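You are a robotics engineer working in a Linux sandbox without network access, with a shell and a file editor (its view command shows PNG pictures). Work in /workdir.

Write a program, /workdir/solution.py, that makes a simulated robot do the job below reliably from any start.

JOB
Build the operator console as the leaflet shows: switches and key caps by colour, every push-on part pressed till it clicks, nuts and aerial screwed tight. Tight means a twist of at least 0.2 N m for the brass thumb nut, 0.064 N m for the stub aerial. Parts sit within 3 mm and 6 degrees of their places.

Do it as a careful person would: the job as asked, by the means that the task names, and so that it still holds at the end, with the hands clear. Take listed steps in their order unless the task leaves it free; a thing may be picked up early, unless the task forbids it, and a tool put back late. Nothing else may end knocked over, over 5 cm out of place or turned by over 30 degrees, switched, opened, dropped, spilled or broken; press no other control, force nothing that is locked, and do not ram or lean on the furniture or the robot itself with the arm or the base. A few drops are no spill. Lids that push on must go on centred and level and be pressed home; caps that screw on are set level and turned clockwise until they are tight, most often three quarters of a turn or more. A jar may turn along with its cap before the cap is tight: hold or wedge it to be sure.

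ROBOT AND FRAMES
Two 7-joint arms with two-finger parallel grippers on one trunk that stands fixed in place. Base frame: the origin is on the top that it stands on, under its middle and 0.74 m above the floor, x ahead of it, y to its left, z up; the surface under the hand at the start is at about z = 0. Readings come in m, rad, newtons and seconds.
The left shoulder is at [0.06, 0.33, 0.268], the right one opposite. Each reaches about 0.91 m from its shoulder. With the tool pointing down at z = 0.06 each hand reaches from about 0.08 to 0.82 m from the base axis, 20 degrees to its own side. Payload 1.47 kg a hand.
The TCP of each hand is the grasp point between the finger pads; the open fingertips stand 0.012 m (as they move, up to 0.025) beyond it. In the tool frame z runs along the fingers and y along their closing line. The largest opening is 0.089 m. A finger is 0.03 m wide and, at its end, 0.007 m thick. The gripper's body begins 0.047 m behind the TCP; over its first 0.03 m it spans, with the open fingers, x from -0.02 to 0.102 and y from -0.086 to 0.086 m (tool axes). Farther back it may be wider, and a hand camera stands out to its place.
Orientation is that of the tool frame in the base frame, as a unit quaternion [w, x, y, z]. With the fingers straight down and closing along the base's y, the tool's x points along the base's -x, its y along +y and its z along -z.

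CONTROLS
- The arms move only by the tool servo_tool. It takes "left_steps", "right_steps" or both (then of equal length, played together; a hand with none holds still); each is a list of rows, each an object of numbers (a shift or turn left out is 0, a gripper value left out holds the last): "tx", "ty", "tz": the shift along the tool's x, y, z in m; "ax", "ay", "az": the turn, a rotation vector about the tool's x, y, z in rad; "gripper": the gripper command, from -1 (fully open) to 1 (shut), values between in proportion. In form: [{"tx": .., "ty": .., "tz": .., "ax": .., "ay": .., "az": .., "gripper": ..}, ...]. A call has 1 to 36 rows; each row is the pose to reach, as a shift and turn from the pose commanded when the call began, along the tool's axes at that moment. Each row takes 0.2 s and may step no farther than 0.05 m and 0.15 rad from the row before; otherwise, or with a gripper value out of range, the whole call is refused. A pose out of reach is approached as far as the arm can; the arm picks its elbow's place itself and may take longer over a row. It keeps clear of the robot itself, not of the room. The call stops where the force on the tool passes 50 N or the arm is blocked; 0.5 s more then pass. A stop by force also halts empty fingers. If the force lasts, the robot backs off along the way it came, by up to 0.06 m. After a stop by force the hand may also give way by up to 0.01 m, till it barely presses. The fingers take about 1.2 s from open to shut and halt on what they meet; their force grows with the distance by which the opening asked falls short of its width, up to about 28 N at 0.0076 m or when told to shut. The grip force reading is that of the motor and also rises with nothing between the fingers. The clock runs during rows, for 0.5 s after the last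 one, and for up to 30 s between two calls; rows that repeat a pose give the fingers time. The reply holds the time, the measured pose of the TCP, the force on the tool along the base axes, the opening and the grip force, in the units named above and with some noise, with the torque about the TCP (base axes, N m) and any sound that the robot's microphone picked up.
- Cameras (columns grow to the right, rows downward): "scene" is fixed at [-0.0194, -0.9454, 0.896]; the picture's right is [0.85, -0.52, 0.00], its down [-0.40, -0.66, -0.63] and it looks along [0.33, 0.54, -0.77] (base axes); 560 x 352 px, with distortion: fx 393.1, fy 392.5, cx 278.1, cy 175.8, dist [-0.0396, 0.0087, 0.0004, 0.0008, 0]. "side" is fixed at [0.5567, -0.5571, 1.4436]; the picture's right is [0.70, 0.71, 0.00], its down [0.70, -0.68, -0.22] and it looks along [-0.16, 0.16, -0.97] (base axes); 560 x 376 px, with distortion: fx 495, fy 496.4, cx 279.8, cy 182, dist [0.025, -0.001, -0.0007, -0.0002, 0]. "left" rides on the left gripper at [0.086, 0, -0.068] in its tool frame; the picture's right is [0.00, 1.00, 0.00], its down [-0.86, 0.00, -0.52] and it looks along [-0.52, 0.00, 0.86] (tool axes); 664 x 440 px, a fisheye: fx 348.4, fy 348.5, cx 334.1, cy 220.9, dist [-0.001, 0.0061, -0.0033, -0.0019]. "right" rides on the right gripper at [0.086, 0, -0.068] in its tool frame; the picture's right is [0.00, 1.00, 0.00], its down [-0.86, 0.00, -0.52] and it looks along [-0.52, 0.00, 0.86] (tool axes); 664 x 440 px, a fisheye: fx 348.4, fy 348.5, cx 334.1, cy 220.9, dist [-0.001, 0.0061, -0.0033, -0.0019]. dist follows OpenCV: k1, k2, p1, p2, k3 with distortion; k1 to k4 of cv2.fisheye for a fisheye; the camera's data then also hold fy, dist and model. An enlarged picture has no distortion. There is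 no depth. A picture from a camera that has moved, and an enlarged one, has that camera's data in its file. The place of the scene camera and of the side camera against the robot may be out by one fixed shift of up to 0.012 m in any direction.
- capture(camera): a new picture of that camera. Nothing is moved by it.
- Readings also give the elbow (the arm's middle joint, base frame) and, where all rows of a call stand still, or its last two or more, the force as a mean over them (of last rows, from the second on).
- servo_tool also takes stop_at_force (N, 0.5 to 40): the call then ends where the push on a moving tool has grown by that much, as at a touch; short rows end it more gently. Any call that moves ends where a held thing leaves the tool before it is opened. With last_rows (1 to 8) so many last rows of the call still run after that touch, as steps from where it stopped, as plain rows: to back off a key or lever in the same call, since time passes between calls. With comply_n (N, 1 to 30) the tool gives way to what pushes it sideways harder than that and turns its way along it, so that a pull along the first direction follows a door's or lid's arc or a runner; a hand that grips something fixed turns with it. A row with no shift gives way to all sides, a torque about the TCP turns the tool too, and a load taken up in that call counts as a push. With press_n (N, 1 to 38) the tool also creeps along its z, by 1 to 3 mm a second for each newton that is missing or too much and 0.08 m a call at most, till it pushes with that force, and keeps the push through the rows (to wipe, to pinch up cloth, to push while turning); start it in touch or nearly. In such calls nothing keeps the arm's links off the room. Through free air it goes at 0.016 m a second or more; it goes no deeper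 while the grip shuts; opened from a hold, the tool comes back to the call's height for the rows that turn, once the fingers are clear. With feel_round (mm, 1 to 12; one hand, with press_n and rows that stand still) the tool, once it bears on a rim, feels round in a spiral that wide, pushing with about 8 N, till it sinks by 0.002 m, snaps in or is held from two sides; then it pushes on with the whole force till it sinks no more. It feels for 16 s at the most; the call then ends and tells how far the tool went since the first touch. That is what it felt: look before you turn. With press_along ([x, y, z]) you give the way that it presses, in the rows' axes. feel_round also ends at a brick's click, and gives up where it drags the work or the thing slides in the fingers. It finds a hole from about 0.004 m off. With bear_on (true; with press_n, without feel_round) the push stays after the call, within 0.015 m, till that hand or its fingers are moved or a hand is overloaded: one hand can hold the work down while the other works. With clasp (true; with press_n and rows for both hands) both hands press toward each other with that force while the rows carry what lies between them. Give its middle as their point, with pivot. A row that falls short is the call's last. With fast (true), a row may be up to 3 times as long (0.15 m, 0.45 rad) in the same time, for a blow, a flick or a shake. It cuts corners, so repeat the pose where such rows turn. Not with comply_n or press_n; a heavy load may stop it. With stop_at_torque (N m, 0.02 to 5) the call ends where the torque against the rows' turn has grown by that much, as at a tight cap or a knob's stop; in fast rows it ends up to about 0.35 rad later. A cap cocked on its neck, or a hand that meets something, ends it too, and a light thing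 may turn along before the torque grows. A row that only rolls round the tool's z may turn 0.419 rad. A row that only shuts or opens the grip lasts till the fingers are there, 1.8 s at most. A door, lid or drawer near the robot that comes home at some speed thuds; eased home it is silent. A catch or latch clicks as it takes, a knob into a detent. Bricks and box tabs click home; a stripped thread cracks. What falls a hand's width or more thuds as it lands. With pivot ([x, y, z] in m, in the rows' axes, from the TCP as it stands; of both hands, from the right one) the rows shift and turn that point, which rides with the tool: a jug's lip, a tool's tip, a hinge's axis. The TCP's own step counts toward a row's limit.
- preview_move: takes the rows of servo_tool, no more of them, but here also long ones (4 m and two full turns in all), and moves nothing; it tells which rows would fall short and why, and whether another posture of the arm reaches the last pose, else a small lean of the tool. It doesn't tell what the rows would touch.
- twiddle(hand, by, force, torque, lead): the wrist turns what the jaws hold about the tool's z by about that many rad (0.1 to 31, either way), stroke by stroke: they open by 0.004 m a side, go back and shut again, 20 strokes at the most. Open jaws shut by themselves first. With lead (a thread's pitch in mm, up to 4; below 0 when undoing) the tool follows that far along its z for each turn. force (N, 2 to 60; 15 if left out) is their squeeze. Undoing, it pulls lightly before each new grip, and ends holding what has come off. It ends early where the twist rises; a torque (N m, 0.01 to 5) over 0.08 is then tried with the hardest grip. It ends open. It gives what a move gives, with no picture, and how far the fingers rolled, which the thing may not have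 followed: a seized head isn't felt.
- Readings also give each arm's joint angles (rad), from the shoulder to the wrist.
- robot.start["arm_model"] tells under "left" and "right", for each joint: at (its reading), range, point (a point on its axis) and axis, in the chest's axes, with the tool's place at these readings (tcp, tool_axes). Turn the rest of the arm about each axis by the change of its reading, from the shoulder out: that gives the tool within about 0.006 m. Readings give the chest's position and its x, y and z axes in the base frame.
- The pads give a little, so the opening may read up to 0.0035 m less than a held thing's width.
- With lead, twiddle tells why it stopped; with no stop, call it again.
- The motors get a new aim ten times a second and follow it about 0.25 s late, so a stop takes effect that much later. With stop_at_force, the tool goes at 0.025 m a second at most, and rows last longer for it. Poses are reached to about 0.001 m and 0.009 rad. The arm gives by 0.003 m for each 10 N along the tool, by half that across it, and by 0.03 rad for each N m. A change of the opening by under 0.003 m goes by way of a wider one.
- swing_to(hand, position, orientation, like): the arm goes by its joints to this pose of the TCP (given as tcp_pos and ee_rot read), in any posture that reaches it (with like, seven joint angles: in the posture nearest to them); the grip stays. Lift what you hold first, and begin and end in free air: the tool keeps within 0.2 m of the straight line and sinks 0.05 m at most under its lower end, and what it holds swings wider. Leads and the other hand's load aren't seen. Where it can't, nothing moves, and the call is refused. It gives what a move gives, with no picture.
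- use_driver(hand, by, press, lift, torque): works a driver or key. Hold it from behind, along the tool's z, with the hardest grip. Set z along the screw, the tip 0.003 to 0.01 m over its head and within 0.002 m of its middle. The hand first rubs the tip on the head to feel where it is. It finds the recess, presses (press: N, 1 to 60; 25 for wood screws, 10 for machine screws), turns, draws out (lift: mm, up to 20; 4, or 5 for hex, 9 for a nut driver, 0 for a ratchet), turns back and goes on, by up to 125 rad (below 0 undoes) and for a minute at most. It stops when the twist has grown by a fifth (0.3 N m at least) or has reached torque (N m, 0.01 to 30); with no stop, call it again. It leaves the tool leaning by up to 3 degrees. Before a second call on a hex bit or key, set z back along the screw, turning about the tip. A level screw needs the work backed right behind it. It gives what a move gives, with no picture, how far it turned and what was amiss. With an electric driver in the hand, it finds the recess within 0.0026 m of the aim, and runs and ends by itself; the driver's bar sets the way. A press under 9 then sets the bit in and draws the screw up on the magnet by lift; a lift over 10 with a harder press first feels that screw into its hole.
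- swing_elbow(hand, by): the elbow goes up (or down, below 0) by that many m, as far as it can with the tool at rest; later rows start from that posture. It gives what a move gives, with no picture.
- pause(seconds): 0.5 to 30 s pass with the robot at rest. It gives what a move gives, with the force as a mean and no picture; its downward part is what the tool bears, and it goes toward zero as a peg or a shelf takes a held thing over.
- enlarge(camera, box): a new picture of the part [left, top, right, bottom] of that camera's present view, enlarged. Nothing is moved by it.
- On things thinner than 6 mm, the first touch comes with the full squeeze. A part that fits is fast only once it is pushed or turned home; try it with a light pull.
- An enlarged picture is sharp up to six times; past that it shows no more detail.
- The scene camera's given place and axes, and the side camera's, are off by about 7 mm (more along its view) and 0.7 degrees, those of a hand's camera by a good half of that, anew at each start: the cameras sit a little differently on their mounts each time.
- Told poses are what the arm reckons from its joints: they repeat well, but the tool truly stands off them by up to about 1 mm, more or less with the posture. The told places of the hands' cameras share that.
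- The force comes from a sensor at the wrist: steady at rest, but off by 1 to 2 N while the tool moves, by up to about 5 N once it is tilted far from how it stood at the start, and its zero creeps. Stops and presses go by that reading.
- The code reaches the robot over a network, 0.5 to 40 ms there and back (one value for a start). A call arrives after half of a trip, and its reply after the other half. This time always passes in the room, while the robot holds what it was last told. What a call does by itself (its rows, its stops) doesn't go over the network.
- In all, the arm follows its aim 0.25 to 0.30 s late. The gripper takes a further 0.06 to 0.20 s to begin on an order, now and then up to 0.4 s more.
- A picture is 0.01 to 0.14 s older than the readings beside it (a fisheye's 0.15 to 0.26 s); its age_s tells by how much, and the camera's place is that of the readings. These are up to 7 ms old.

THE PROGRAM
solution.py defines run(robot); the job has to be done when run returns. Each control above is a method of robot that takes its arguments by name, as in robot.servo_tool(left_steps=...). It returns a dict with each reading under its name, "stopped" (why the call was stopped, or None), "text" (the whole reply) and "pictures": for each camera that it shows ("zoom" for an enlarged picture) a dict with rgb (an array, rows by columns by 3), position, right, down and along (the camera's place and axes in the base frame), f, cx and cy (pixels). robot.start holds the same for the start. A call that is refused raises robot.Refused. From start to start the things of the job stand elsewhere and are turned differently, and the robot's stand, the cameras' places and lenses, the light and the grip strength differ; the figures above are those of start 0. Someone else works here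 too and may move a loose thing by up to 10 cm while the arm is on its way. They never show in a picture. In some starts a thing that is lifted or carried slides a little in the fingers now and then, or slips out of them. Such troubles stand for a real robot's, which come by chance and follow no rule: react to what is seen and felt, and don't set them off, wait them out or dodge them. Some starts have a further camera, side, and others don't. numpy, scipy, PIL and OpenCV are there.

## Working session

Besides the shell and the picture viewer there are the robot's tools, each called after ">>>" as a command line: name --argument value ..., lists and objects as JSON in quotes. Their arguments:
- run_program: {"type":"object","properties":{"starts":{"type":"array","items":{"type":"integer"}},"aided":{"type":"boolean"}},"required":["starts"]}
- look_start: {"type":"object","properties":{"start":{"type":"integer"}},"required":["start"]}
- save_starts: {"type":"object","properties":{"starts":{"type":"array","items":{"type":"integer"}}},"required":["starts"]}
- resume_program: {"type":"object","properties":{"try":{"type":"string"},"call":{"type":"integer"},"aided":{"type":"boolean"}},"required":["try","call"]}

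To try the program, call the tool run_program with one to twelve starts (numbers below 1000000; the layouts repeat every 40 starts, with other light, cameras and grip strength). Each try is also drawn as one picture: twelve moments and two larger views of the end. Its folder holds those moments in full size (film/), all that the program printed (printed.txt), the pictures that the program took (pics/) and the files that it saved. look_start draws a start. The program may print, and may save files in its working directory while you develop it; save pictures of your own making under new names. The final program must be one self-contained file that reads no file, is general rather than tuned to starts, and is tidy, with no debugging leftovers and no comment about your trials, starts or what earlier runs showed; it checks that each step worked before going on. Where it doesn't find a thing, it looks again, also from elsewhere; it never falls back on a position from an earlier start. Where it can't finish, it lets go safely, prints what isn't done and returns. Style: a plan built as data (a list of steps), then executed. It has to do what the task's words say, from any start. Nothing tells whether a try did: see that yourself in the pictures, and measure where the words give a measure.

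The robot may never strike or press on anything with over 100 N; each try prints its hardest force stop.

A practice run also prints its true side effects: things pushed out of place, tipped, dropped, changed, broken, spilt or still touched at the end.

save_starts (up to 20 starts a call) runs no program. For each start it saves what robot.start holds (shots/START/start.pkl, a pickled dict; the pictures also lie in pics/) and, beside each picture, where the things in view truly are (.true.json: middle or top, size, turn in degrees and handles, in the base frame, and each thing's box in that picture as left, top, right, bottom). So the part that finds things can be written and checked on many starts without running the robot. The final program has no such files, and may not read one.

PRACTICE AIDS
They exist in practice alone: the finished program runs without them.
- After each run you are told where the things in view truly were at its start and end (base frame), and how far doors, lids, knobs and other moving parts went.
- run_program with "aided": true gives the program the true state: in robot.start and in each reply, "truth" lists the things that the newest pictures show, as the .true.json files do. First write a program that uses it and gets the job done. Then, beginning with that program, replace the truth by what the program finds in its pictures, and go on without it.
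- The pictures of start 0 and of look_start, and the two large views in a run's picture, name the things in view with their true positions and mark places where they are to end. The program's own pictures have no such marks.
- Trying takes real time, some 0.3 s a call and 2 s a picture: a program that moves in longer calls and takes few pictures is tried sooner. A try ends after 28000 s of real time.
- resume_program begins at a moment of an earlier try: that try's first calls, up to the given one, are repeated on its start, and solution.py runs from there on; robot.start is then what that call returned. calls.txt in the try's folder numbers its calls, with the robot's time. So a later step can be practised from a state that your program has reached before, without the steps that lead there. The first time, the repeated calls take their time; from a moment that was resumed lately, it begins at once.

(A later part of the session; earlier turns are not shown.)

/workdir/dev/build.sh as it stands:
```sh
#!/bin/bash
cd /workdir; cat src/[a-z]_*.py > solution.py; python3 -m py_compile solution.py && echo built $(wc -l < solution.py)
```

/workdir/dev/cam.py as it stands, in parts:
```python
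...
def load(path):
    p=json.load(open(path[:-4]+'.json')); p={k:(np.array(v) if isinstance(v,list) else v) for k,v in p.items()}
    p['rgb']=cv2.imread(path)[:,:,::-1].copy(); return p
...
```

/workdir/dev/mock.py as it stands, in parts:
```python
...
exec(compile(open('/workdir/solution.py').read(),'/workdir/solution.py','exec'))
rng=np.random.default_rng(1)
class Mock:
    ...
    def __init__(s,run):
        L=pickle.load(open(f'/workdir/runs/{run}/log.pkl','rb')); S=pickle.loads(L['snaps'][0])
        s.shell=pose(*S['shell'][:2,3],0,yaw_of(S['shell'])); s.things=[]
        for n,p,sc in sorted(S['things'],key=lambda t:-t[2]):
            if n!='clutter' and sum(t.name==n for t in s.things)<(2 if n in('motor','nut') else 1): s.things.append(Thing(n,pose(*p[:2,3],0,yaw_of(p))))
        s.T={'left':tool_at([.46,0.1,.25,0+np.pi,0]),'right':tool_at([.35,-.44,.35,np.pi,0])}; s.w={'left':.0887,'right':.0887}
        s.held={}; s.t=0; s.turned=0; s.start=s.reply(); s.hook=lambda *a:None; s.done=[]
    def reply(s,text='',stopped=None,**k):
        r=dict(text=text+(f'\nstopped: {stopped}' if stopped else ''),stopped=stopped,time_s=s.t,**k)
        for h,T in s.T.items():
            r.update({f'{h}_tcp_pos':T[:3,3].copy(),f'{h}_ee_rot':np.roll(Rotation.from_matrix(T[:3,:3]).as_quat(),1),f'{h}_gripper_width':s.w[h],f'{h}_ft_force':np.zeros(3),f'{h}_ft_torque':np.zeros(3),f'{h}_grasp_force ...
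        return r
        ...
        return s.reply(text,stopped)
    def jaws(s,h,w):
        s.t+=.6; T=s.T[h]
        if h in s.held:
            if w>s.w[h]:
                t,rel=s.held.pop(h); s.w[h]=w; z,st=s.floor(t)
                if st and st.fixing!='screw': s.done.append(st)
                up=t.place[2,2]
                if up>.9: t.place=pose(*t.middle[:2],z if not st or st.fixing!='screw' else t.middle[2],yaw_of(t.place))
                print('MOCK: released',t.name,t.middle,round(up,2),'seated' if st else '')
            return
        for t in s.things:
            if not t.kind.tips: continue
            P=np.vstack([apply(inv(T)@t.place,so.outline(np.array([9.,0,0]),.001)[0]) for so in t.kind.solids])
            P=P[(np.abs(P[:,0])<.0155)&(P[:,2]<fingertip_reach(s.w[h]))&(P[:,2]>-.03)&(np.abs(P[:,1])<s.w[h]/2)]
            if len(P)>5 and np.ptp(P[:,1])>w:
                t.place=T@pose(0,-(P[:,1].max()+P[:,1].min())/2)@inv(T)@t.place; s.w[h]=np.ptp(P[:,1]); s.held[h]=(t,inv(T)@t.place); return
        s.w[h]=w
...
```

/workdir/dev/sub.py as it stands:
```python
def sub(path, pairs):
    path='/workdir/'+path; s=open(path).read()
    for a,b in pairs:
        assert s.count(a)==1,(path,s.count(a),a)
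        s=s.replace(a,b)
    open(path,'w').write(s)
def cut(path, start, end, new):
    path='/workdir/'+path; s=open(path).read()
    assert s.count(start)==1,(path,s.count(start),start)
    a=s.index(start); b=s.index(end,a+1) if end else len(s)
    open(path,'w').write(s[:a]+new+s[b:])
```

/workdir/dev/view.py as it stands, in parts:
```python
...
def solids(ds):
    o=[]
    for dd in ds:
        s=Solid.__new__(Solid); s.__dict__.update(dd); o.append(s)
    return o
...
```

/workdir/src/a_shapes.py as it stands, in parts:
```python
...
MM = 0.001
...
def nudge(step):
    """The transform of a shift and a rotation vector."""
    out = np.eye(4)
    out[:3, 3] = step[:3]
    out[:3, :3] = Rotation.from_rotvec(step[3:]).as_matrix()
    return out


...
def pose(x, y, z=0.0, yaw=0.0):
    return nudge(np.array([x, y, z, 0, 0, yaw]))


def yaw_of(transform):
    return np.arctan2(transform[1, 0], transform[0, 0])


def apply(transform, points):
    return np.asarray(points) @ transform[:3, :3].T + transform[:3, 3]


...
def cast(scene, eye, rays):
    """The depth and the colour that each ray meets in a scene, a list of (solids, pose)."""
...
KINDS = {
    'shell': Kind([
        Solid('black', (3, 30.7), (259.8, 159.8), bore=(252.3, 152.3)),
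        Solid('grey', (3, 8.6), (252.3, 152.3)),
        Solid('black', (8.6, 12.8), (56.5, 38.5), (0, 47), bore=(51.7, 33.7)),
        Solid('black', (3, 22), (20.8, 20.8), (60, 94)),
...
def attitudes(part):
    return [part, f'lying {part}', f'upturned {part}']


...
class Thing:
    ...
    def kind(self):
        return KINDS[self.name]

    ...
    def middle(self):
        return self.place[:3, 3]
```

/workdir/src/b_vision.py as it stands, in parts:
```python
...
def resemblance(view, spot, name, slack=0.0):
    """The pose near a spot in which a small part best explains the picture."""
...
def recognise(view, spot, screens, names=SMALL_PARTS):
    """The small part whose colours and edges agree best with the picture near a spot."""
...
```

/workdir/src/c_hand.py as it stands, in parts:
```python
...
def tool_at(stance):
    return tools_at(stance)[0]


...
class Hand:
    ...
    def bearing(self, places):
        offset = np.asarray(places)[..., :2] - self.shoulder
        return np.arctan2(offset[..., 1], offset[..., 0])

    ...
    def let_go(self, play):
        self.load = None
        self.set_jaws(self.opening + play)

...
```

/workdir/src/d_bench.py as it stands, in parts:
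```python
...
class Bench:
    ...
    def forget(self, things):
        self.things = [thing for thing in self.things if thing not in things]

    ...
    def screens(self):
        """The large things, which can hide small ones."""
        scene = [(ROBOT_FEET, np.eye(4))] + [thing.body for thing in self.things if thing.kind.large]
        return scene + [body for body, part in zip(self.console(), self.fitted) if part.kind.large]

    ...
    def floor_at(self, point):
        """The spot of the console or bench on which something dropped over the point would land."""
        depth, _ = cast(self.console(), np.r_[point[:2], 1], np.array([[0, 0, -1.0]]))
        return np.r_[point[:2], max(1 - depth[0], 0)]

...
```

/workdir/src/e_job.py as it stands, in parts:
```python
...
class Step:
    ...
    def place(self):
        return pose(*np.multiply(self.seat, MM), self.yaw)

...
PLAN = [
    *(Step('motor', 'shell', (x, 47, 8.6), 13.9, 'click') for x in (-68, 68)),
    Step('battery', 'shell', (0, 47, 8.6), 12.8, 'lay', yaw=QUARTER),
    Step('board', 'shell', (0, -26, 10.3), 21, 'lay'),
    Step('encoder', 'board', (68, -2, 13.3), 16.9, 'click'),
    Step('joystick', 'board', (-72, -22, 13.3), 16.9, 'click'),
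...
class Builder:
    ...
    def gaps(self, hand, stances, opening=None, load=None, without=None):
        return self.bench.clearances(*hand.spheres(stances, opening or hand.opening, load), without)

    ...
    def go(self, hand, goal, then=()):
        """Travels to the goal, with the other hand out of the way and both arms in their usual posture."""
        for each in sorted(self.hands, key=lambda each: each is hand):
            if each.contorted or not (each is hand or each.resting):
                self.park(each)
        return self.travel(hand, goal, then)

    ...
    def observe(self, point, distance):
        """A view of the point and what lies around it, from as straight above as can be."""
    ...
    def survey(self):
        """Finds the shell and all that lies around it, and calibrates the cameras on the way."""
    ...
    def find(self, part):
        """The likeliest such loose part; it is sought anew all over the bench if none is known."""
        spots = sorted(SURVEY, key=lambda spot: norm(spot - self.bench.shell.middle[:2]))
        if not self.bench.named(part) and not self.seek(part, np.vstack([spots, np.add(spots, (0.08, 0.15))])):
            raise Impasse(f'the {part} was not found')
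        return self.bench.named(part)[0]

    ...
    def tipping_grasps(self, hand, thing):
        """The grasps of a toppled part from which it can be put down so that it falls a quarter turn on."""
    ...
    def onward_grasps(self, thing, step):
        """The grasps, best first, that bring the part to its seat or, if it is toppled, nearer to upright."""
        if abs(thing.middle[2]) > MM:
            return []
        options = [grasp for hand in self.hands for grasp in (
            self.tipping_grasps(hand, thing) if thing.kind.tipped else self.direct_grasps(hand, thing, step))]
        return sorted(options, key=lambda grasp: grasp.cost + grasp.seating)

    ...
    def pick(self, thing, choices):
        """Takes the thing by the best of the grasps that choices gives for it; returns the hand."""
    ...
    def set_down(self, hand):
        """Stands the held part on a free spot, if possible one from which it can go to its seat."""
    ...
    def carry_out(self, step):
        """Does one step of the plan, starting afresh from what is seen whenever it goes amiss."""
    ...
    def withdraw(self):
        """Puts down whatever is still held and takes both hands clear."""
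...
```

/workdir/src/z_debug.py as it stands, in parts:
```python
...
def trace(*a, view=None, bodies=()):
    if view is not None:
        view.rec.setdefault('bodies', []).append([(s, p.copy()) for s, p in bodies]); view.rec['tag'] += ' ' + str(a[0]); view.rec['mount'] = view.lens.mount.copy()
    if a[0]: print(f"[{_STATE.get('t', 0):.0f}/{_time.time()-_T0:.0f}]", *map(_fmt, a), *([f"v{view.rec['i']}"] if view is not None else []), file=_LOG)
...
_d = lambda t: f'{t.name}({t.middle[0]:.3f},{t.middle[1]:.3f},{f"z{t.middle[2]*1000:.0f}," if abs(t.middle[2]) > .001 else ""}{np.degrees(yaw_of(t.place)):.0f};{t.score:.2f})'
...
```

```bash
cd /workdir/dev; python3 - <<'E'
from sub import *
sub('dev/mock.py',[("for n,p,sc in sorted(S['things']","for n,p,sc,*_ in sorted(S['things']"),
("""                up=t.place[2,2]
                if up>.9: t.place=pose(*t.middle[:2],z if not st or st.fixing!='screw' else t.middle[2],yaw_of(t.place))
""","""                up=t.place[2,2]
                if st: t.place=pose(*t.middle[:2],z if st.fixing!='screw' else t.middle[2],yaw_of(t.place))
                else: s.land(t)
"""),
("    def jaws(s,h,w):","""    def land(s,t):
        c=apply(t.place,[0,0,t.kind.size[2]/2]); a=t.place[:3,2]; th=np.arccos(np.clip(a[2],-1,1)); crit=np.arctan(t.kind.size[0]/t.kind.size[2])
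        scene=[(KINDS['shell'].solids,s.shell)]+[(KINDS[st.part].solids,s.shell@st.place) for st in s.done]
        z=max(0,1-cast(scene,np.r_[c[:2],1],np.array([[0,0,-1.]]))[0][0]); y=t.place[:3,1]; yaw=np.arctan2(-y[0],y[1])
        if th<crit or t.kind.large: t.place=pose(*c[:2],z,yaw)
        elif th>np.pi-crit: t.place=pose(*c[:2],z,yaw)@KINDS['upturned '+t.name].solids[0].frame
        else: t.place=pose(*c[:2],z,np.arctan2(-a[1],-a[0]))@KINDS['lying '+t.name].solids[0].frame
    def drop(s,h,turn,shift):
        t,rel=s.held.pop(h); s.w[h]=0; t.place=pose(*shift)@t.place@nudge(np.array([0,0,0,0,turn,0.])); s.land(t); print('MOCK: dropped',t.name,t.middle,t.place[:3,2].round(1))
    def swing_elbow(s,hand,by): return s.reply()
    def jaws(s,h,w):""")])
E
cat > hook1.py <<'E'
plan={'motor':(0,1.57,(-.03,.02)),'battery':(0,3.14,(0,0)),'encoder':(2,1.57,(-.01,.0)),'red switch':(0,1.57,(0,0)),'nut':(2,3.14,(0.0,-.03)),'red cap':(2,3.14,(.02,0)),'aerial':(0,1.57,(0,0)),'grip':(2,1.57,(0,-.02)),'board':(2,0,(0.01,0.01))}
cnt={}
def hook(s,h):
    if h in s.held and (n:=s.held[h][0].name) in plan and s.held[h][0].middle[2]>.03:
        cnt[n]=cnt.get(n,-1)+1
        if cnt[n]==plan[n][0]: s.drop(h,*plan.pop(n)[1:])
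M.hook=hook
E
time OMP_NUM_THREADS=1 timeout 570 python3 mock.py 015_start0 /workdir/dev/hook1.py; grep -v "deck\|guide\|held\|over\|touch\|press" ../tmp/mock/log.txt | cut -c1-260 | head -90
```

```text
Stopped: the leaflet was not found. Not fitted: motor, motor, battery, board, encoder, joystick, red switch, blue switch, yellow switch, green switch, plate, nut, nut, red cap, blue cap, yellow cap, green cap, knob, grip, aerial.
sim time 51.000000000000114 done 0
[43/3] observe [0.533, -0.468] v10
[45/3] observe [0.538, -0.168] v11
[47/4] observe [0.536, -0.318] v12
[51/4] end
real	0m4.150s
user	0m3.906s
sys	0m0.186s
```

```bash
cd /workdir/dev; sed -i "s/^rng=np.random.default_rng(1)/rng=np.random.default_rng(1); COLOURS['paper']=(2.9,2.85,2.7); KINDS['leaflet'].solids[0].colour='paper'/" mock.py
time OMP_NUM_THREADS=1 timeout 570 python3 mock.py 015_start0 /workdir/dev/hook1.py; grep -v "deck\|guide\|held\|over\|touch\|press" ../tmp/mock/log.txt | cut -c1-260 | head -90
```

```text
MOCK: dropped motor [ 0.4582 -0.3493  0.0099] [ 1. -0.  0.]
motor: the motor is no longer where it was
MOCK: released motor [ 0.3837 -0.2472  0.0086] 1.0 seated
Stopped: the motor was not found. Not fitted: motor, battery, board, encoder, joystick, red switch, blue switch, yellow switch, green switch, plate, nut, nut, red cap, blue cap, yellow cap, green cap, knob, grip, aerial.
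sim time 222.99999999999707 done 1
[57/6] mount left [0.0, -0.0, -0.0]mm [0, 0, 0]mrad shell(0.336,-0.314,-91;0.76) [0.336, -0.314, 0.0]
[75/7] mount right [0.0, -0.1, -0.0]mm [0, 0, 0]mrad shell(0.336,-0.314,-91;0.76) [0.336, -0.314, 0.0]
[82/11] observe [0.624, -0.65] v17
[86/11] observe [0.64, -0.05] v18
[86/15] survey ball(0.623,0.136,-0;0.38) board(0.274,-0.592,-93;0.91) plate(0.214,-0.009,-24;0.94) leaflet(0.632,-0.350,-92;1.00) motor(0.422,-0.126,-0;0.90) nut(0.486,-0.210,0;0.93) motor(0.488,-0.369,0;0.91) red switch(0.385,-0.558,29;0.95) yellow switch(0.4
[86/15] ===== motor call 89
[90/16] measured motor(0.488,-0.369,0;0.88) moved [0.1, 0.1] v19
[99/16] MISHAP the motor is no longer where it was
[104/16] observe [0.488, -0.376] v21
[104/24] comb lying motor(0.367,-0.238,z9,145;-0.22) upturned motor(0.402,-0.400,z9,-0;-0.24) upturned motor(0.403,-0.282,z9,0;-0.41) upturned motor(0.375,-0.235,z9,-0;-0.43) lying motor(0.389,-0.334,z9,89;-0.50) upturned motor(0.393,-0.333,z9,0;-0.59) v21
[106/24] observe [0.351, -0.241] v22
[106/32] comb upturned motor(0.469,-0.366,-0;0.00) motor(0.423,-0.126,-0;-0.01) motor(0.423,-0.126,-0;-0.01) motor(0.423,-0.126,-0;-0.01) motor(0.423,-0.126,-0;-0.01) lying motor(0.431,-0.116,51;-0.24) v22
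[109/32] observe [0.615, -0.498] v23
[109/39] comb lying motor(0.468,-0.347,130;0.00) upturned motor(0.587,-0.572,-0;0.00) lying motor(0.547,-0.550,87;0.00) lying motor(0.686,-0.657,72;-0.00) motor(0.485,-0.353,-0;-0.01) motor(0.485,-0.353,-0;-0.01) v23
[111/40] observe [0.38, -0.486] v24
[111/47] comb upturned motor(0.247,-0.430,0;-0.03) upturned motor(0.423,-0.356,0;-0.05) upturned motor(0.294,-0.586,-0;-0.25) upturned motor(0.398,-0.434,z9,0;-0.27) upturned motor(0.533,-0.433,0;-0.54) upturned motor(0.535,-0.383,-0;-0.70) v24
[114/48] observe [0.631, -0.231] v25
[114/55] comb motor(0.485,-0.346,0;0.05) lying motor(0.455,-0.356,-144;0.01) motor(0.458,-0.352,-0;-0.00) upturned motor(0.459,-0.351,0;-0.01) upturned motor(0.459,-0.351,-0;-0.01) lying motor(0.591,-0.088,-55;-0.01) v25
[118/56] measured motor(0.423,-0.126,0;0.89) moved [0.2, 0.1] v26
[126/56] picked right w 0.01979 gf 0 [0.42, -0.13, 0.1, -2.75, -0.0] q [0.0, 0.0, 0.0, 0.0, 0.0, 0.0, 0.0]
[138/57] after 0.99 [-0.0, 0.0, 0.1]mm [0, 0, 0]mrad v29
[138/57] ===== motor call 149
[143/57] observe [0.281, -0.469] v30
[143/65] comb lying motor(0.424,-0.432,18;-0.01) upturned motor(0.422,-0.430,-0;-0.02) upturned motor(0.373,-0.432,z9,-0;-0.03) upturned motor(0.424,-0.435,0;-0.04) upturned motor(0.343,-0.432,z9,-0;-0.09) upturned motor(0.293,-0.585,0;-0.18) v30
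[146/65] observe [0.218, -0.165] v31
[146/72] comb lying motor(0.269,-0.195,z9,-1;-0.13) upturned motor(0.270,-0.195,z9,0;-0.23) lying motor(0.337,-0.024,-125;-0.26) lying motor(0.337,-0.024,-125;-0.26) upturned motor(0.334,-0.024,0;-0.28) upturned motor(0.229,-0.012,0;-0.97) v31
[149/73] observe [0.499, -0.439] v32
[149/80] comb lying motor(0.403,-0.434,z9,180;-0.00) upturned motor(0.463,-0.332,-0;-0.00) upturned motor(0.463,-0.332,-0;-0.00) lying motor(0.406,-0.285,z9,163;-0.12) upturned motor(0.406,-0.285,z9,-0;-0.28) upturned motor(0.403,-0.432,z9,-0;-0.29) v32
[152/81] observe [0.531, -0.171] v33
[152/89] comb lying motor(0.482,-0.358,-52;0.03) upturned motor(0.490,-0.097,-0;-0.06) upturned motor(0.490,-0.097,-0;-0.06) lying motor(0.406,-0.196,z9,-180;-0.07) lying motor(0.406,-0.196,z9,-180;-0.07) upturned motor(0.405,-0.345,z9,0;-0.14) v33
[156/89] observe [0.214, -0.745] v34
[156/97] comb motor(0.147,-0.611,0;0.00) lying motor(0.137,-0.594,123;-0.12) lying motor(0.137,-0.594,123;-0.12) upturned motor(0.138,-0.593,0;-0.17) upturned motor(0.138,-0.593,0;-0.17) upturned motor(0.348,-0.780,0;-0.28) v34
[158/97] observe [0.493, -0.747] v35
[158/105] comb lying motor(0.573,-0.653,50;-0.08) upturned motor(0.574,-0.651,-0;-0.09) upturned motor(0.574,-0.651,-0;-0.09) lying motor(0.350,-0.777,-5;-0.33) lying motor(0.366,-0.702,146;-0.36) upturned motor(0.352,-0.780,0;-0.37) v35
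[167/106] observe [0.227, 0.166] v36
[167/113] comb lying motor(0.259,0.054,180;-0.75) lying motor(0.268,0.050,180;-0.97) lying motor(0.167,0.097,-36;-1.12) lying motor(0.167,0.097,-36;-1.12) upturned motor(0.167,0.092,0;-1.17) upturned motor(0.167,0.092,0;-1.17) v36
[170/113] observe [0.537, 0.123] v37
[170/121] comb upturned motor(0.361,0.012,0;0.00) upturned motor(0.637,0.139,0;0.00) upturned motor(0.638,0.138,0;0.00) upturned motor(0.611,0.139,0;0.00) lying motor(0.636,0.140,-108;0.00) lying motor(0.636,0.140,-90;0.00) v37
[173/121] observe [0.27, 0.443] v38
[173/128] comb lying motor(0.089,0.513,-108;-0.00) lying motor(0.089,0.513,-108;-0.00) lying motor(0.250,0.440,-72;-0.00) lying motor(0.250,0.440,-72;-0.00) upturned motor(0.085,0.534,-0;-0.00) upturned motor(0.085,0.534,-0;-0.00) v38
[175/128] observe [0.503, 0.459] v39
[175/134] comb lying motor(0.417,0.284,-18;-0.00) upturned motor(0.436,0.264,-0;-0.00) upturned motor(0.412,0.287,0;-0.01) upturned motor(0.343,0.575,0;-0.02) lying motor(0.364,0.277,162;-0.02) lying motor(0.428,0.265,108;-0.03) v39
[181/134] observe [0.315, -0.319] v40
[181/142] comb upturned motor(0.422,-0.395,-0;0.02) upturned motor(0.386,-0.175,0;-0.01) upturned motor(0.273,-0.177,0;-0.01) upturned motor(0.362,-0.178,-0;-0.01) upturned motor(0.331,-0.454,0;-0.01) upturned motor(0.317,-0.175,0;-0.01) v40
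[188/142] observe [0.305, 0.02] v41
[188/150] comb lying motor(0.230,-0.011,59;-0.83) lying motor(0.230,-0.011,59;-0.83) lying motor(0.230,-0.011,59;-0.83) lying motor(0.230,-0.011,59;-0.83) upturned motor(0.231,-0.009,-0;-0.98) upturned motor(0.231,-0.009,0;-0.98) v41
[196/150] observe [0.573, -0.316] v42
[196/157] comb lying motor(0.451,-0.349,-180;0.03) lying motor(0.451,-0.349,-180;0.03) lying motor(0.451,-0.349,-180;0.03) upturned motor(0.449,-0.347,-0;0.00) upturned motor(0.449,-0.347,-0;0.00) upturned motor(0.449,-0.347,-0;0.00) v42
[198/158] observe [0.575, -0.018] v43
[198/166] comb upturned motor(0.631,0.163,0;0.00) lying motor(0.632,0.162,180;0.00) lying motor(0.654,-0.141,-163;-0.06) lying motor(0.654,-0.141,-163;-0.06) upturned motor(0.490,-0.092,0;-0.09) upturned motor(0.490,-0.092,0;-0.09) v43
[203/166] observe [0.308, -0.62] v44
[203/174] comb motor(0.143,-0.617,0;0.00) upturned motor(0.293,-0.599,-0;-0.14) upturned motor(0.293,-0.599,-0;-0.14) motor(0.407,-0.513,-0;-1.68) motor(0.380,-0.710,-0;-2.18) motor(0.380,-0.710,-0;-2.18) v44
[205/175] observe [0.585, -0.598] v45
[205/183] comb lying motor(0.620,-0.558,162;-0.01) lying motor(0.620,-0.558,162;-0.01) upturned motor(0.664,-0.555,0;-0.05) lying motor(0.710,-0.556,180;-0.06) lying motor(0.553,-0.689,-97;-0.08) lying motor(0.552,-0.689,-108;-0.08) v45
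[211/183] observe [0.321, 0.329] v46
[211/190] comb upturned motor(0.137,0.461,0;-0.00) upturned motor(0.138,0.197,0;-0.00) upturned motor(0.201,0.161,0;-0.00) lying motor(0.194,0.166,-54;-0.01) lying motor(0.195,0.491,54;-0.02) v46
[214/190] observe [0.585, 0.293] v47
[214/197] comb upturned motor(0.620,0.139,0;0.00) upturned motor(0.619,0.139,0;0.00) lying motor(0.630,0.142,180;0.00) lying motor(0.630,0.142,180;0.00) motor(0.628,0.162,0;0.00) motor(0.626,0.162,0;0.00) v47
[217/197] observe [0.321, 0.593] v48
[217/205] comb lying motor(0.260,0.609,18;-0.00) lying motor(0.306,0.538,18;-0.00) lying motor(0.381,0.572,-126;-0.00) lying motor(0.381,0.572,-126;-0.00) lying motor(0.341,0.428,18;-0.00) lying motor(0.260,0.609,18;-0.00) v48
[219/205] observe [0.606, 0.609] v49
[219/212] comb lying motor(0.426,0.683,-108;-0.00) lying motor(0.425,0.680,72;-0.00) lying motor(0.669,0.593,180;-0.00) lying motor(0.621,0.688,180;-0.00) lying motor(0.621,0.688,180;-0.00) lying motor(0.586,0.663,108;-0.00) v49
[223/212] end
real	3m32.007s
user	3m31.087s
sys	0m0.956s
```

```bash
cd /workdir; ls shots | tr '\n' ' '; cd dev; RAW=1 python3 view.py 016_start7 30 31; python3 - <<'E'
import pickle
for s in (0,3,4,12,13,15,1,9,14):
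    try: d=pickle.load(open(f'/workdir/shots/{s}/start.pkl','rb')); print(s,d['left_tcp_pos'],d['right_tcp_pos'])
    except Exception as e: print(s,e)
E
```

```text
0 1 10 11 12 13 14 15 16 17 18 19 2 20 21 22 23 24 25 26 27 28 29 3 30 31 32 33 34 35 36 37 38 39 4 5 6 7 8 9 0 [0.4616, -0.0343, 0.2186] [0.3452, -0.4416, 0.3485]
3 [0.5196, 0.0174, 0.3022] [0.3776, -0.2676, 0.3432]
4 [0.3909, -0.0304, 0.2755] [0.0968, -0.729, 0.309]
12 [0.3903, -0.0326, 0.3055] [0.1864, -0.71, 0.3209]
13 [0.3905, -0.0332, 0.3239] [0.3484, -0.4746, 0.2782]
15 [0.4621, -0.0249, 0.2744] [0.187, -0.7099, 0.3426]
1 [0.4623, -0.0233, 0.3436] [0.0683, -0.7305, 0.3341]
9 [0.3935, 0.3941, 0.323] [0.3868, -0.0628, 0.3399]
14 [0.389, -0.0432, 0.3164] [0.4664, -0.4391, 0.2539]
```

View /workdir/tmp/view.png

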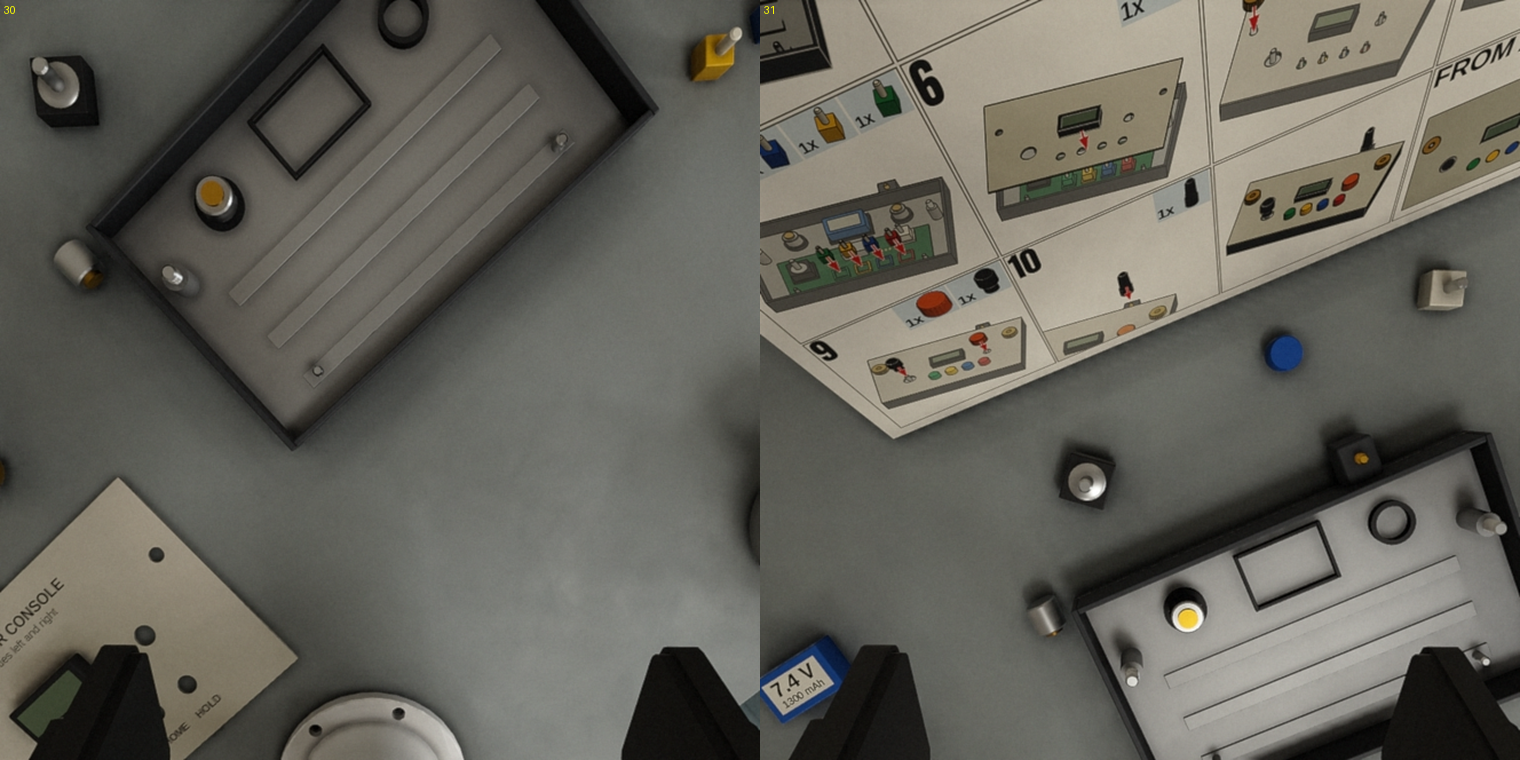

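```bash
cd /workdir; cat > src/z_exp.py <<'E'


def _which(robot):
    table = {0: (0.4616, -0.0343, 0.2186), 3: (0.5196, 0.0174, 0.3022), 4: (0.3909, -0.0304, 0.2755), 12: (0.3903, -0.0326, 0.3055), 13: (0.3905, -0.0332, 0.3239), 15: (0.4621, -0.0249, 0.2744)}
    return min(table, key=lambda k: norm(np.subtract(table[k], robot.start['left_tcp_pos'])))

def _tip_back(B, thing):
    """tips it one quarter further from upright"""
    nxt = f'lying {thing.part}' if thing.name == thing.part else f'upturned {thing.part}'
    def choices(t):
        k = copy(t.kind); k.tipped = nxt; k.tips = k.size[2] / 2 - 0.003
        if t.name == t.part:
            k.tips = min(k.tips, 0.009) if 'switch' in t.name or t.name in ('encoder', 'joystick') else k.tips
            k.widths = np.array([k.widths[0]] * 2)
        old = KINDS[t.name]; KINDS[t.name] = k; place = t.place
        try:
            out = []
            for h in B.hands:
                if t.name != t.part: t.place = place @ pose(0, 0, 0, np.pi)
                out += list(B.tipping_grasps(h, t)); t.place = place
        finally: KINDS[t.name] = old
        for g in out:
            if t.name == t.part: g.load.place = g.load.place @ pose(0, 0, 0, np.pi)
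        return sorted(out, key=lambda g: g.cost)
    hand = B.pick(thing, choices)
    if not hand:
        hand = B.pick(B.find(thing.part), B.any_grasps); B.set_down(hand)
        hand = B.pick(B.bench.things[-1], choices)
    B.set_down(hand)
    return B.bench.things[-1]

def _study(B, t):
    v = B.observe(t.middle, 0.2); B.bench.forget([t])
    found = []
    for n in attitudes(t.part):
        s = resemblance(v, t.middle, n, 0.05); s = recognise(v, s.middle, B.bench.screens(), [n]); found.append(s)
    best = max(found, key=lambda s: s.score); best.stray = True
    trace('study', t.name, '->', *map(_d, found), view=v, bodies=[best.body]); B.bench.things.append(best)
    v = B.observe(t.middle[:2] + B.random.normal(0, .06, 2), 0.36); trace('far', _d(best), view=v)
    return best

def _tips(B, parts):
    for part in parts:
        try:
            t = _study(B, _tip_back(B, B.find(part)))
            if t.name.startswith('lying') and KINDS[part].size[2] < 0.025: t = _study(B, _tip_back(B, t))
            step = next(s for s in PLAN if s.part == part)
            for _ in range(3):
                if not t.kind.tipped: break
                hand = B.pick(t, lambda x: B.onward_grasps(x, step)) or B.pick(t, B.any_grasps)
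                B.set_down(hand); t = _study(B, B.bench.things[-1])
            trace('RESULT', part, t.name)
        except Exception as e:
            trace('EXC', part, _tb.format_exc()[-400:])
            for h in B.hands:
                if h.load: B.set_down(h)

def _drops(B, first, parts):
    for name in first: B.carry_out(next(s for s in PLAN if s.part == name))
    spots = [(-80, -30), (75, -35), (-20, -5), (30, -45), (-35, -50), (95, 10), (35, 10), (-90, 20), (0, 55)]
    for part, spot in zip(parts, spots):
        try:
            hand = B.pick(B.find(part), B.any_grasps); at = apply(B.bench.shell.place, np.r_[spot, 0] * MM)
            for turn in (1, -1, 2, -2, 0):
                st = np.r_[at[:2], B.bench.floor_at(at)[2] + 0.075, hand.bearing(at) + np.pi + turn, B.random.choice([0, 0.5, 0.9])]
                st[:2] -= apply(tool_at(st) @ hand.load.place, [0, 0, 0.01])[:2] - at[:2]
                if B.gaps(hand, st, load=hand.load)[0] > 0.004 and B.go(hand, st): break
            hand.let_go(0.02); trace('dropped', part, at, 'pitch', float(st[4]))
            for d in (0.36, 0.22):
                v = B.observe(at[:2] + B.random.normal(0, .03, 2), d); trace('drop', part, view=v)
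        except Exception as e: trace('EXC', part, _tb.format_exc()[-400:])

def _run(robot):
    k = _which(robot); B = Builder(robot); B.survey()
    if k == 0: _tips(B, ['motor', 'red cap', 'aerial', 'joystick'])
    if k == 3: _tips(B, ['nut', 'blue switch', 'knob', 'encoder'])
    if k == 12: _tips(B, ['battery', 'grip', 'yellow cap', 'green switch'])
    if k == 4: _drops(B, [], ['motor', 'battery', 'motor', 'aerial', 'grip', 'nut', 'green cap'])
    if k == 13: _drops(B, ['board'], ['encoder', 'joystick', 'green switch', 'red switch', 'yellow switch', 'blue switch', 'green cap'])
    if k == 15: _drops(B, ['plate'], ['nut', 'yellow cap', 'knob', 'grip', 'aerial', 'blue cap', 'nut'])
    B.withdraw()
E
dev/build.sh
```

```text
built 1845
```

>>> run_program --starts '[0,3,12,4,13,15]'

```text
start 0: the program ran to its end; ended at 239 s after 192 calls; force stops 0; side effects: none; picture: runs/017_start0/film.png
truly, at the start (base frame, m): battery pack middle [0.507, -0.023, 0.01], turned -110.0 degrees; circuit board middle [0.275, -0.595, 0.009], turned -92.0 degrees; face plate middle [0.212, -0.014, 0.009], turned -23.0 degrees; rumble motor middle [0.421, -0.129, 0.011], turned -118.0 degrees; brass thumb nut middle [0.526, 0.077, 0.008], turned -148.0 degrees; rumble motor middle [0.487, -0.37, 0.011], turned 29.0 degrees; brass thumb nut middle [0.486, -0.212, 0.008], turned -102.0 degrees; joystick module middle [0.487, -0.096, 0.018], turned -63.0 degrees; joystick grip middle [0.15, -0.621, 0.019], turned 28.0 degrees; encoder module middle [0.351, -0.779, 0.017], turned -2.0 degrees; speed knob middle [0.382, -0.717, 0.008], turned 0.0 degrees; green key switch middle [0.349, -0.598, 0.016], turned -99.0 degrees; green key cap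 middle [0.376, -0.48, 0.007], turned -55.0 degrees; yellow key switch middle [0.415, -0.505, 0.016], turned -87.0 degrees; yellow key cap middle [0.523, -0.603, 0.007], turned -67.0 degrees; blue key switch middle [0.446, -0.604, 0.016], turned -102.0 degrees
truly, at the end (base frame, m): battery pack middle [0.507, -0.023, 0.01], turned -110.0 degrees; circuit board middle [0.275, -0.595, 0.009], turned -92.0 degrees; face plate middle [0.212, -0.014, 0.009], turned -23.0 degrees; rumble motor middle [0.421, -0.129, 0.011], turned -118.0 degrees; brass thumb nut middle [0.526, 0.077, 0.008], turned -148.0 degrees; rumble motor middle [0.487, -0.37, 0.011], turned 29.0 degrees; brass thumb nut middle [0.486, -0.212, 0.008], turned -102.0 degrees; joystick module middle [0.487, -0.096, 0.018], turned -63.0 degrees; joystick grip middle [0.15, -0.621, 0.019], turned 28.0 degrees; encoder module middle [0.351, -0.779, 0.017], turned -2.0 degrees; speed knob middle [0.382, -0.717, 0.008], turned 0.0 degrees; green key switch middle [0.349, -0.598, 0.016], turned -99.0 degrees; green key cap middle [0.376, -0.48, 0.007], turned -55.0 degrees; yellow key switch middle [0.415, -0.505, 0.016], turned -87.0 degrees; yellow key cap middle [0.523, -0.603, 0.007], turned -67.0 degrees; blue key switch middle [0.446, -0.604, 0.016], turned -102.0 degrees

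start 3: the program ran to its end; ended at 258 s after 200 calls; force stops 0; side effects: none; picture: runs/017_start3/film.png
truly, at the start (base frame, m): battery pack middle [0.546, 0.33, 0.01], turned 121.0 degrees; circuit board middle [0.22, -0.44, 0.009], turned 173.0 degrees; face plate middle [0.277, 0.198, 0.009], turned -167.0 degrees; rumble motor middle [0.488, -0.012, 0.011], turned -109.0 degrees; brass thumb nut middle [0.5, 0.186, 0.008], turned 164.0 degrees; rumble motor middle [0.5, -0.115, 0.011], turned 150.0 degrees; brass thumb nut middle [0.469, 0.11, 0.008], turned -54.0 degrees; joystick module middle [0.177, -0.114, 0.018], turned 99.0 degrees; joystick grip middle [0.384, -0.525, 0.019], turned 83.0 degrees; encoder module middle [0.192, -0.306, 0.017], turned -148.0 degrees; speed knob middle [0.231, -0.555, 0.008], turned 17.0 degrees; green key switch middle [0.355, -0.412, 0.016], turned 101.0 degrees; green key cap middle [0.422, -0.334, 0.007], turned 130.0 degrees; yellow key switch middle [0.212, -0.187, 0.016], turned -6.0 degrees; yellow key cap middle [0.49, -0.508, 0.007], turned -15.0 degrees; blue key switch middle [0.402, -0.467, 0.016], turned -151.0 degrees
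truly, at the end (base frame, m): battery pack middle [0.546, 0.33, 0.01], turned 121.0 degrees; circuit board middle [0.22, -0.44, 0.009], turned 173.0 degrees; face plate middle [0.277, 0.198, 0.009], turned -167.0 degrees; rumble motor middle [0.488, -0.012, 0.011], turned -109.0 degrees; brass thumb nut middle [0.5, 0.186, 0.008], turned 164.0 degrees; rumble motor middle [0.5, -0.115, 0.011], turned 150.0 degrees; brass thumb nut middle [0.469, 0.11, 0.008], turned -54.0 degrees; joystick module middle [0.177, -0.114, 0.018], turned 99.0 degrees; joystick grip middle [0.384, -0.525, 0.019], turned 83.0 degrees; encoder module middle [0.192, -0.306, 0.017], turned -148.0 degrees; speed knob middle [0.231, -0.555, 0.008], turned 17.0 degrees; green key switch middle [0.355, -0.412, 0.016], turned 101.0 degrees; green key cap middle [0.422, -0.334, 0.007], turned 130.0 degrees; yellow key switch middle [0.212, -0.187, 0.016], turned -6.0 degrees; yellow key cap middle [0.49, -0.508, 0.007], turned -15.0 degrees; blue key switch middle [0.471, -0.418, 0.016], turned 29.0 degrees

start 12: the program ran to its end; ended at 314 s after 238 calls; force stops 0; side effects: none; picture: runs/017_start12/film.png
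truly, at the start (base frame, m): battery pack middle [0.429, 0.027, 0.01], turned 76.0 degrees; circuit board middle [0.172, -0.546, 0.009], turned -147.0 degrees; face plate middle [0.232, 0.08, 0.009], turned 71.0 degrees; rumble motor middle [0.516, -0.173, 0.011], turned -125.0 degrees; brass thumb nut middle [0.49, 0.119, 0.008], turned 90.0 degrees; rumble motor middle [0.497, -0.292, 0.011], turned 85.0 degrees; brass thumb nut middle [0.677, 0.012, 0.008], turned 48.0 degrees; joystick module middle [0.556, 0.039, 0.018], turned 64.0 degrees; joystick grip middle [0.437, -0.5, 0.019], turned -17.0 degrees; encoder module middle [0.5, -0.523, 0.017], turned -141.0 degrees; speed knob middle [0.478, -0.643, 0.008], turned -140.0 degrees; green key switch middle [0.472, -0.368, 0.016], turned 176.0 degrees; green key cap middle [0.356, -0.503, 0.007], turned -117.0 degrees; yellow key switch middle [0.351, -0.39, 0.016], turned 154.0 degrees; yellow key cap middle [0.454, -0.563, 0.007], turned -127.0 degrees; blue key switch middle [0.348, -0.606, 0.016], turned -125.0 degrees
truly, at the end (base frame, m): battery pack middle [0.429, 0.027, 0.01], turned 76.0 degrees; circuit board middle [0.172, -0.546, 0.009], turned -147.0 degrees; face plate middle [0.232, 0.08, 0.009], turned 71.0 degrees; rumble motor middle [0.516, -0.173, 0.011], turned -125.0 degrees; brass thumb nut middle [0.49, 0.119, 0.008], turned 90.0 degrees; rumble motor middle [0.497, -0.292, 0.011], turned 85.0 degrees; brass thumb nut middle [0.677, 0.012, 0.008], turned 48.0 degrees; joystick module middle [0.556, 0.039, 0.018], turned 64.0 degrees; joystick grip middle [0.437, -0.5, 0.019], turned -17.0 degrees; encoder module middle [0.5, -0.523, 0.017], turned -141.0 degrees; speed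 knob middle [0.478, -0.643, 0.008], turned -140.0 degrees; green key switch middle [0.3, -0.463, 0.016], turned -4.0 degrees; green key cap middle [0.356, -0.503, 0.007], turned -117.0 degrees; yellow key switch middle [0.351, -0.39, 0.016], turned 154.0 degrees; yellow key cap middle [0.492, -0.609, 0.01], turned -95.0 degrees; blue key switch middle [0.348, -0.606, 0.016], turned -125.0 degrees

start 4: the program ran to its end; ended at 86 s after 82 calls; force stops 0; side effects: none; picture: runs/017_start4/film.png
truly, at the start (base frame, m): battery pack middle [0.44, 0.248, 0.01], turned 60.0 degrees; circuit board middle [0.124, -0.549, 0.009], turned -66.0 degrees; face plate middle [0.26, 0.089, 0.009], turned 109.0 degrees; rumble motor middle [0.563, 0.137, 0.011], turned -117.0 degrees; brass thumb nut middle [0.498, 0.022, 0.008], turned 160.0 degrees; rumble motor middle [0.497, -0.174, 0.011], turned 31.0 degrees; brass thumb nut middle [0.452, -0.014, 0.008], turned 98.0 degrees; joystick module middle [0.495, -0.069, 0.018], turned 61.0 degrees; joystick grip middle [0.498, -0.504, 0.019], turned 114.0 degrees; encoder module middle [0.296, -0.451, 0.017], turned -39.0 degrees; speed knob middle [0.287, -0.573, 0.008], turned 13.0 degrees; green key switch middle [0.358, -0.565, 0.016], turned 49.0 degrees; green key cap middle [0.526, -0.322, 0.007], turned -168.0 degrees; yellow key switch middle [0.336, -0.402, 0.016], turned -105.0 degrees; yellow key cap middle [0.54, -0.685, 0.007], turned 83.0 degrees; blue key switch middle [0.367, -0.693, 0.016], turned 25.0 degrees
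truly, at the end (base frame, m): battery pack middle [0.44, 0.248, 0.01], turned 60.0 degrees; circuit board middle [0.124, -0.549, 0.009], turned -66.0 degrees; face plate middle [0.26, 0.089, 0.009], turned 109.0 degrees; rumble motor middle [0.563, 0.137, 0.011], turned -117.0 degrees; brass thumb nut middle [0.498, 0.022, 0.008], turned 160.0 degrees; rumble motor middle [0.497, -0.174, 0.011], turned 31.0 degrees; brass thumb nut middle [0.452, -0.014, 0.008], turned 98.0 degrees; joystick module middle [0.495, -0.069, 0.018], turned 61.0 degrees; joystick grip middle [0.498, -0.504, 0.019], turned 114.0 degrees; encoder module middle [0.296, -0.451, 0.017], turned -39.0 degrees; speed knob middle [0.287, -0.573, 0.008], turned 13.0 degrees; green key switch middle [0.358, -0.565, 0.016], turned 49.0 degrees; green key cap middle [0.526, -0.322, 0.007], turned -168.0 degrees; yellow key switch middle [0.336, -0.402, 0.016], turned -105.0 degrees; yellow key cap middle [0.54, -0.685, 0.007], turned 83.0 degrees; blue key switch middle [0.367, -0.693, 0.016], turned 25.0 degrees
tion.py", line 1721, in g
    try: r = f(self, *a, **k)
             ~^^^^^^^^^^^^^^^
  File "solution.py", line 1247, in calibrate
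    if hand.reach_to_spare(stance) > 0 and self.gaps(hand, stance)[0] > 2 * ROOMY and self.go(hand, stance):
                                                                                      ~~~~~~~^^^^^^^^^^^^^^
  File "solution.py", line 1721, in g
    try: r = f(self, *a, **k)
             ~^^^^^^^^^^^^^^^
  File "solution.py", line 1186, in go
    self.park(each)
    ~~~~~~~~~^^^^^^
  File "solution.py", line 1177, in park
    if not self.travel(hand, hand.rest):
           ~~~~~~~~~~~^^^^^^^^^^^^^^^^^
  File "solution.py", line 1171, in travel
    hand.move(*stances)
    ~~~~~~~~~^^^^^^^^^^
  File "solution.py", line 805, in move
    raise Mishap(f'the {self.name} hand was stopped on its way')
<run_path>.Mishap: the left hand was stopped on its way

start 13: the program ran to its end; ended at 585 s after 481 calls; force stops 0; side effects: none; picture: runs/017_start13/film.png
truly, at the start (base frame, m): battery pack middle [0.362, 0.222, 0.01], turned 93.0 degrees; circuit board middle [0.193, -0.474, 0.009], turned 69.0 degrees; face plate middle [0.166, 0.11, 0.009], turned 101.0 degrees; rumble motor middle [0.446, -0.018, 0.011], turned 162.0 degrees; brass thumb nut middle [0.576, 0.064, 0.008], turned -161.0 degrees; rumble motor middle [0.392, -0.034, 0.011], turned -105.0 degrees; brass thumb nut middle [0.389, 0.02, 0.008], turned -91.0 degrees; joystick module middle [0.499, -0.073, 0.018], turned -54.0 degrees; joystick grip middle [0.463, -0.661, 0.019], turned -150.0 degrees; encoder module middle [0.515, -0.542, 0.017], turned 156.0 degrees; speed knob middle [0.298, -0.638, 0.008], turned 151.0 degrees; green key switch middle [0.344, -0.477, 0.016], turned -72.0 degrees; green key cap middle [0.516, -0.486, 0.007], turned 133.0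 degrees; yellow key switch middle [0.33, -0.416, 0.016], turned 59.0 degrees; yellow key cap middle [0.401, -0.558, 0.007], turned 7.0 degrees; blue key switch middle [0.338, -0.512, 0.016], turned 50.0 degrees
truly, at the end (base frame, m): battery pack middle [0.362, 0.222, 0.01], turned 93.0 degrees; circuit board middle [0.31, -0.215, 0.019], turned -90.0 degrees; face plate middle [0.166, 0.11, 0.009], turned 101.0 degrees; rumble motor middle [0.446, -0.018, 0.011], turned 162.0 degrees; brass thumb nut middle [0.576, 0.064, 0.008], turned -161.0 degrees; rumble motor middle [0.392, -0.034, 0.011], turned -105.0 degrees; brass thumb nut middle [0.389, 0.02, 0.008], turned -91.0 degrees; joystick module middle [0.3, -0.306, 0.034], turned -128.0 degrees; joystick grip middle [0.463, -0.661, 0.019], turned -150.0 degrees; encoder module middle [0.31, -0.14, 0.03], turned -90.0 degrees; speed knob middle [0.298, -0.638, 0.008], turned 151.0 degrees; green key switch middle [0.33, -0.177, 0.021], turned -98.0 degrees; green key cap middle [0.354, -0.242, 0.018], turned -110.0 degrees; yellow key switch middle [0.291, -0.201, 0.025], turned 21.0 degrees; yellow key cap middle [0.401, -0.558, 0.007], turned 7.0 degrees; blue key switch middle [0.345, -0.309, 0.029], turned 157.0 degrees
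board: the seat of the board cannot be reached
board: the seat of the board cannot be reached
board: the board is no longer where it was

start 15: the program ran to its end; ended at 441 s after 361 calls; force stops 0; side effects: none; picture: runs/017_start15/film.png
truly, at the start (base frame, m): battery pack middle [0.497, 0.068, 0.01], turned -92.0 degrees; circuit board middle [0.275, -0.595, 0.009], turned -92.0 degrees; face plate middle [0.215, 0.012, 0.009], turned -65.0 degrees; rumble motor middle [0.48, -0.059, 0.011], turned -52.0 degrees; brass thumb nut middle [0.55, 0.003, 0.008], turned 25.0 degrees; rumble motor middle [0.539, -0.043, 0.011], turned 16.0 degrees; brass thumb nut middle [0.528, -0.16, 0.008], turned -21.0 degrees; joystick module middle [0.403, -0.091, 0.018], turned 121.0 degrees; joystick grip middle [0.514, -0.612, 0.019], turned -80.0 degrees; encoder module middle [0.116, -0.533, 0.017], turned 9.0 degrees; speed knob middle [0.466, -0.549, 0.008], turned -66.0 degrees; green key switch middle [0.382, -0.618, 0.016], turned -103.0 degrees; green key cap middle [0.514, -0.538, 0.007], turned 174.0 degrees; yellow key switch middle [0.527, -0.371, 0.016], turned 15.0 degrees; yellow key cap middle [0.36, -0.694, 0.007], turned -106.0 degrees; blue key switch middle [0.354, -0.746, 0.016], turned 76.0 degrees
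truly, at the end (base frame, m): battery pack middle [0.497, 0.068, 0.01], turned -92.0 degrees; circuit board middle [0.275, -0.595, 0.009], turned -92.0 degrees; face plate middle [0.336, -0.314, 0.04], turned -90.0 degrees; rumble motor middle [0.48, -0.059, 0.011], turned -52.0 degrees; brass thumb nut middle [0.346, -0.381, 0.042], turned -37.0 degrees; rumble motor middle [0.539, -0.043, 0.011], turned 16.0 degrees; brass thumb nut middle [0.305, -0.234, 0.042], turned -106.0 degrees; joystick module middle [0.403, -0.091, 0.018], turned 121.0 degrees; joystick grip middle [0.29, -0.346, 0.053], turned -20.0 degrees; encoder module middle [0.116, -0.533, 0.017], turned 9.0 degrees; speed knob middle [0.309, -0.326, 0.042], turned 12.0 degrees; green key switch middle [0.382, -0.618, 0.016], turned -103.0 degrees; green key cap middle [0.514, -0.538, 0.007], turned 174.0 degrees; yellow key switch middle [0.527, -0.371, 0.016], turned 15.0 degrees; yellow key cap middle [0.299, -0.39, 0.041], turned -18.0 degrees; blue key switch middle [0.354, -0.746, 0.016], turned 76.0 degrees
```

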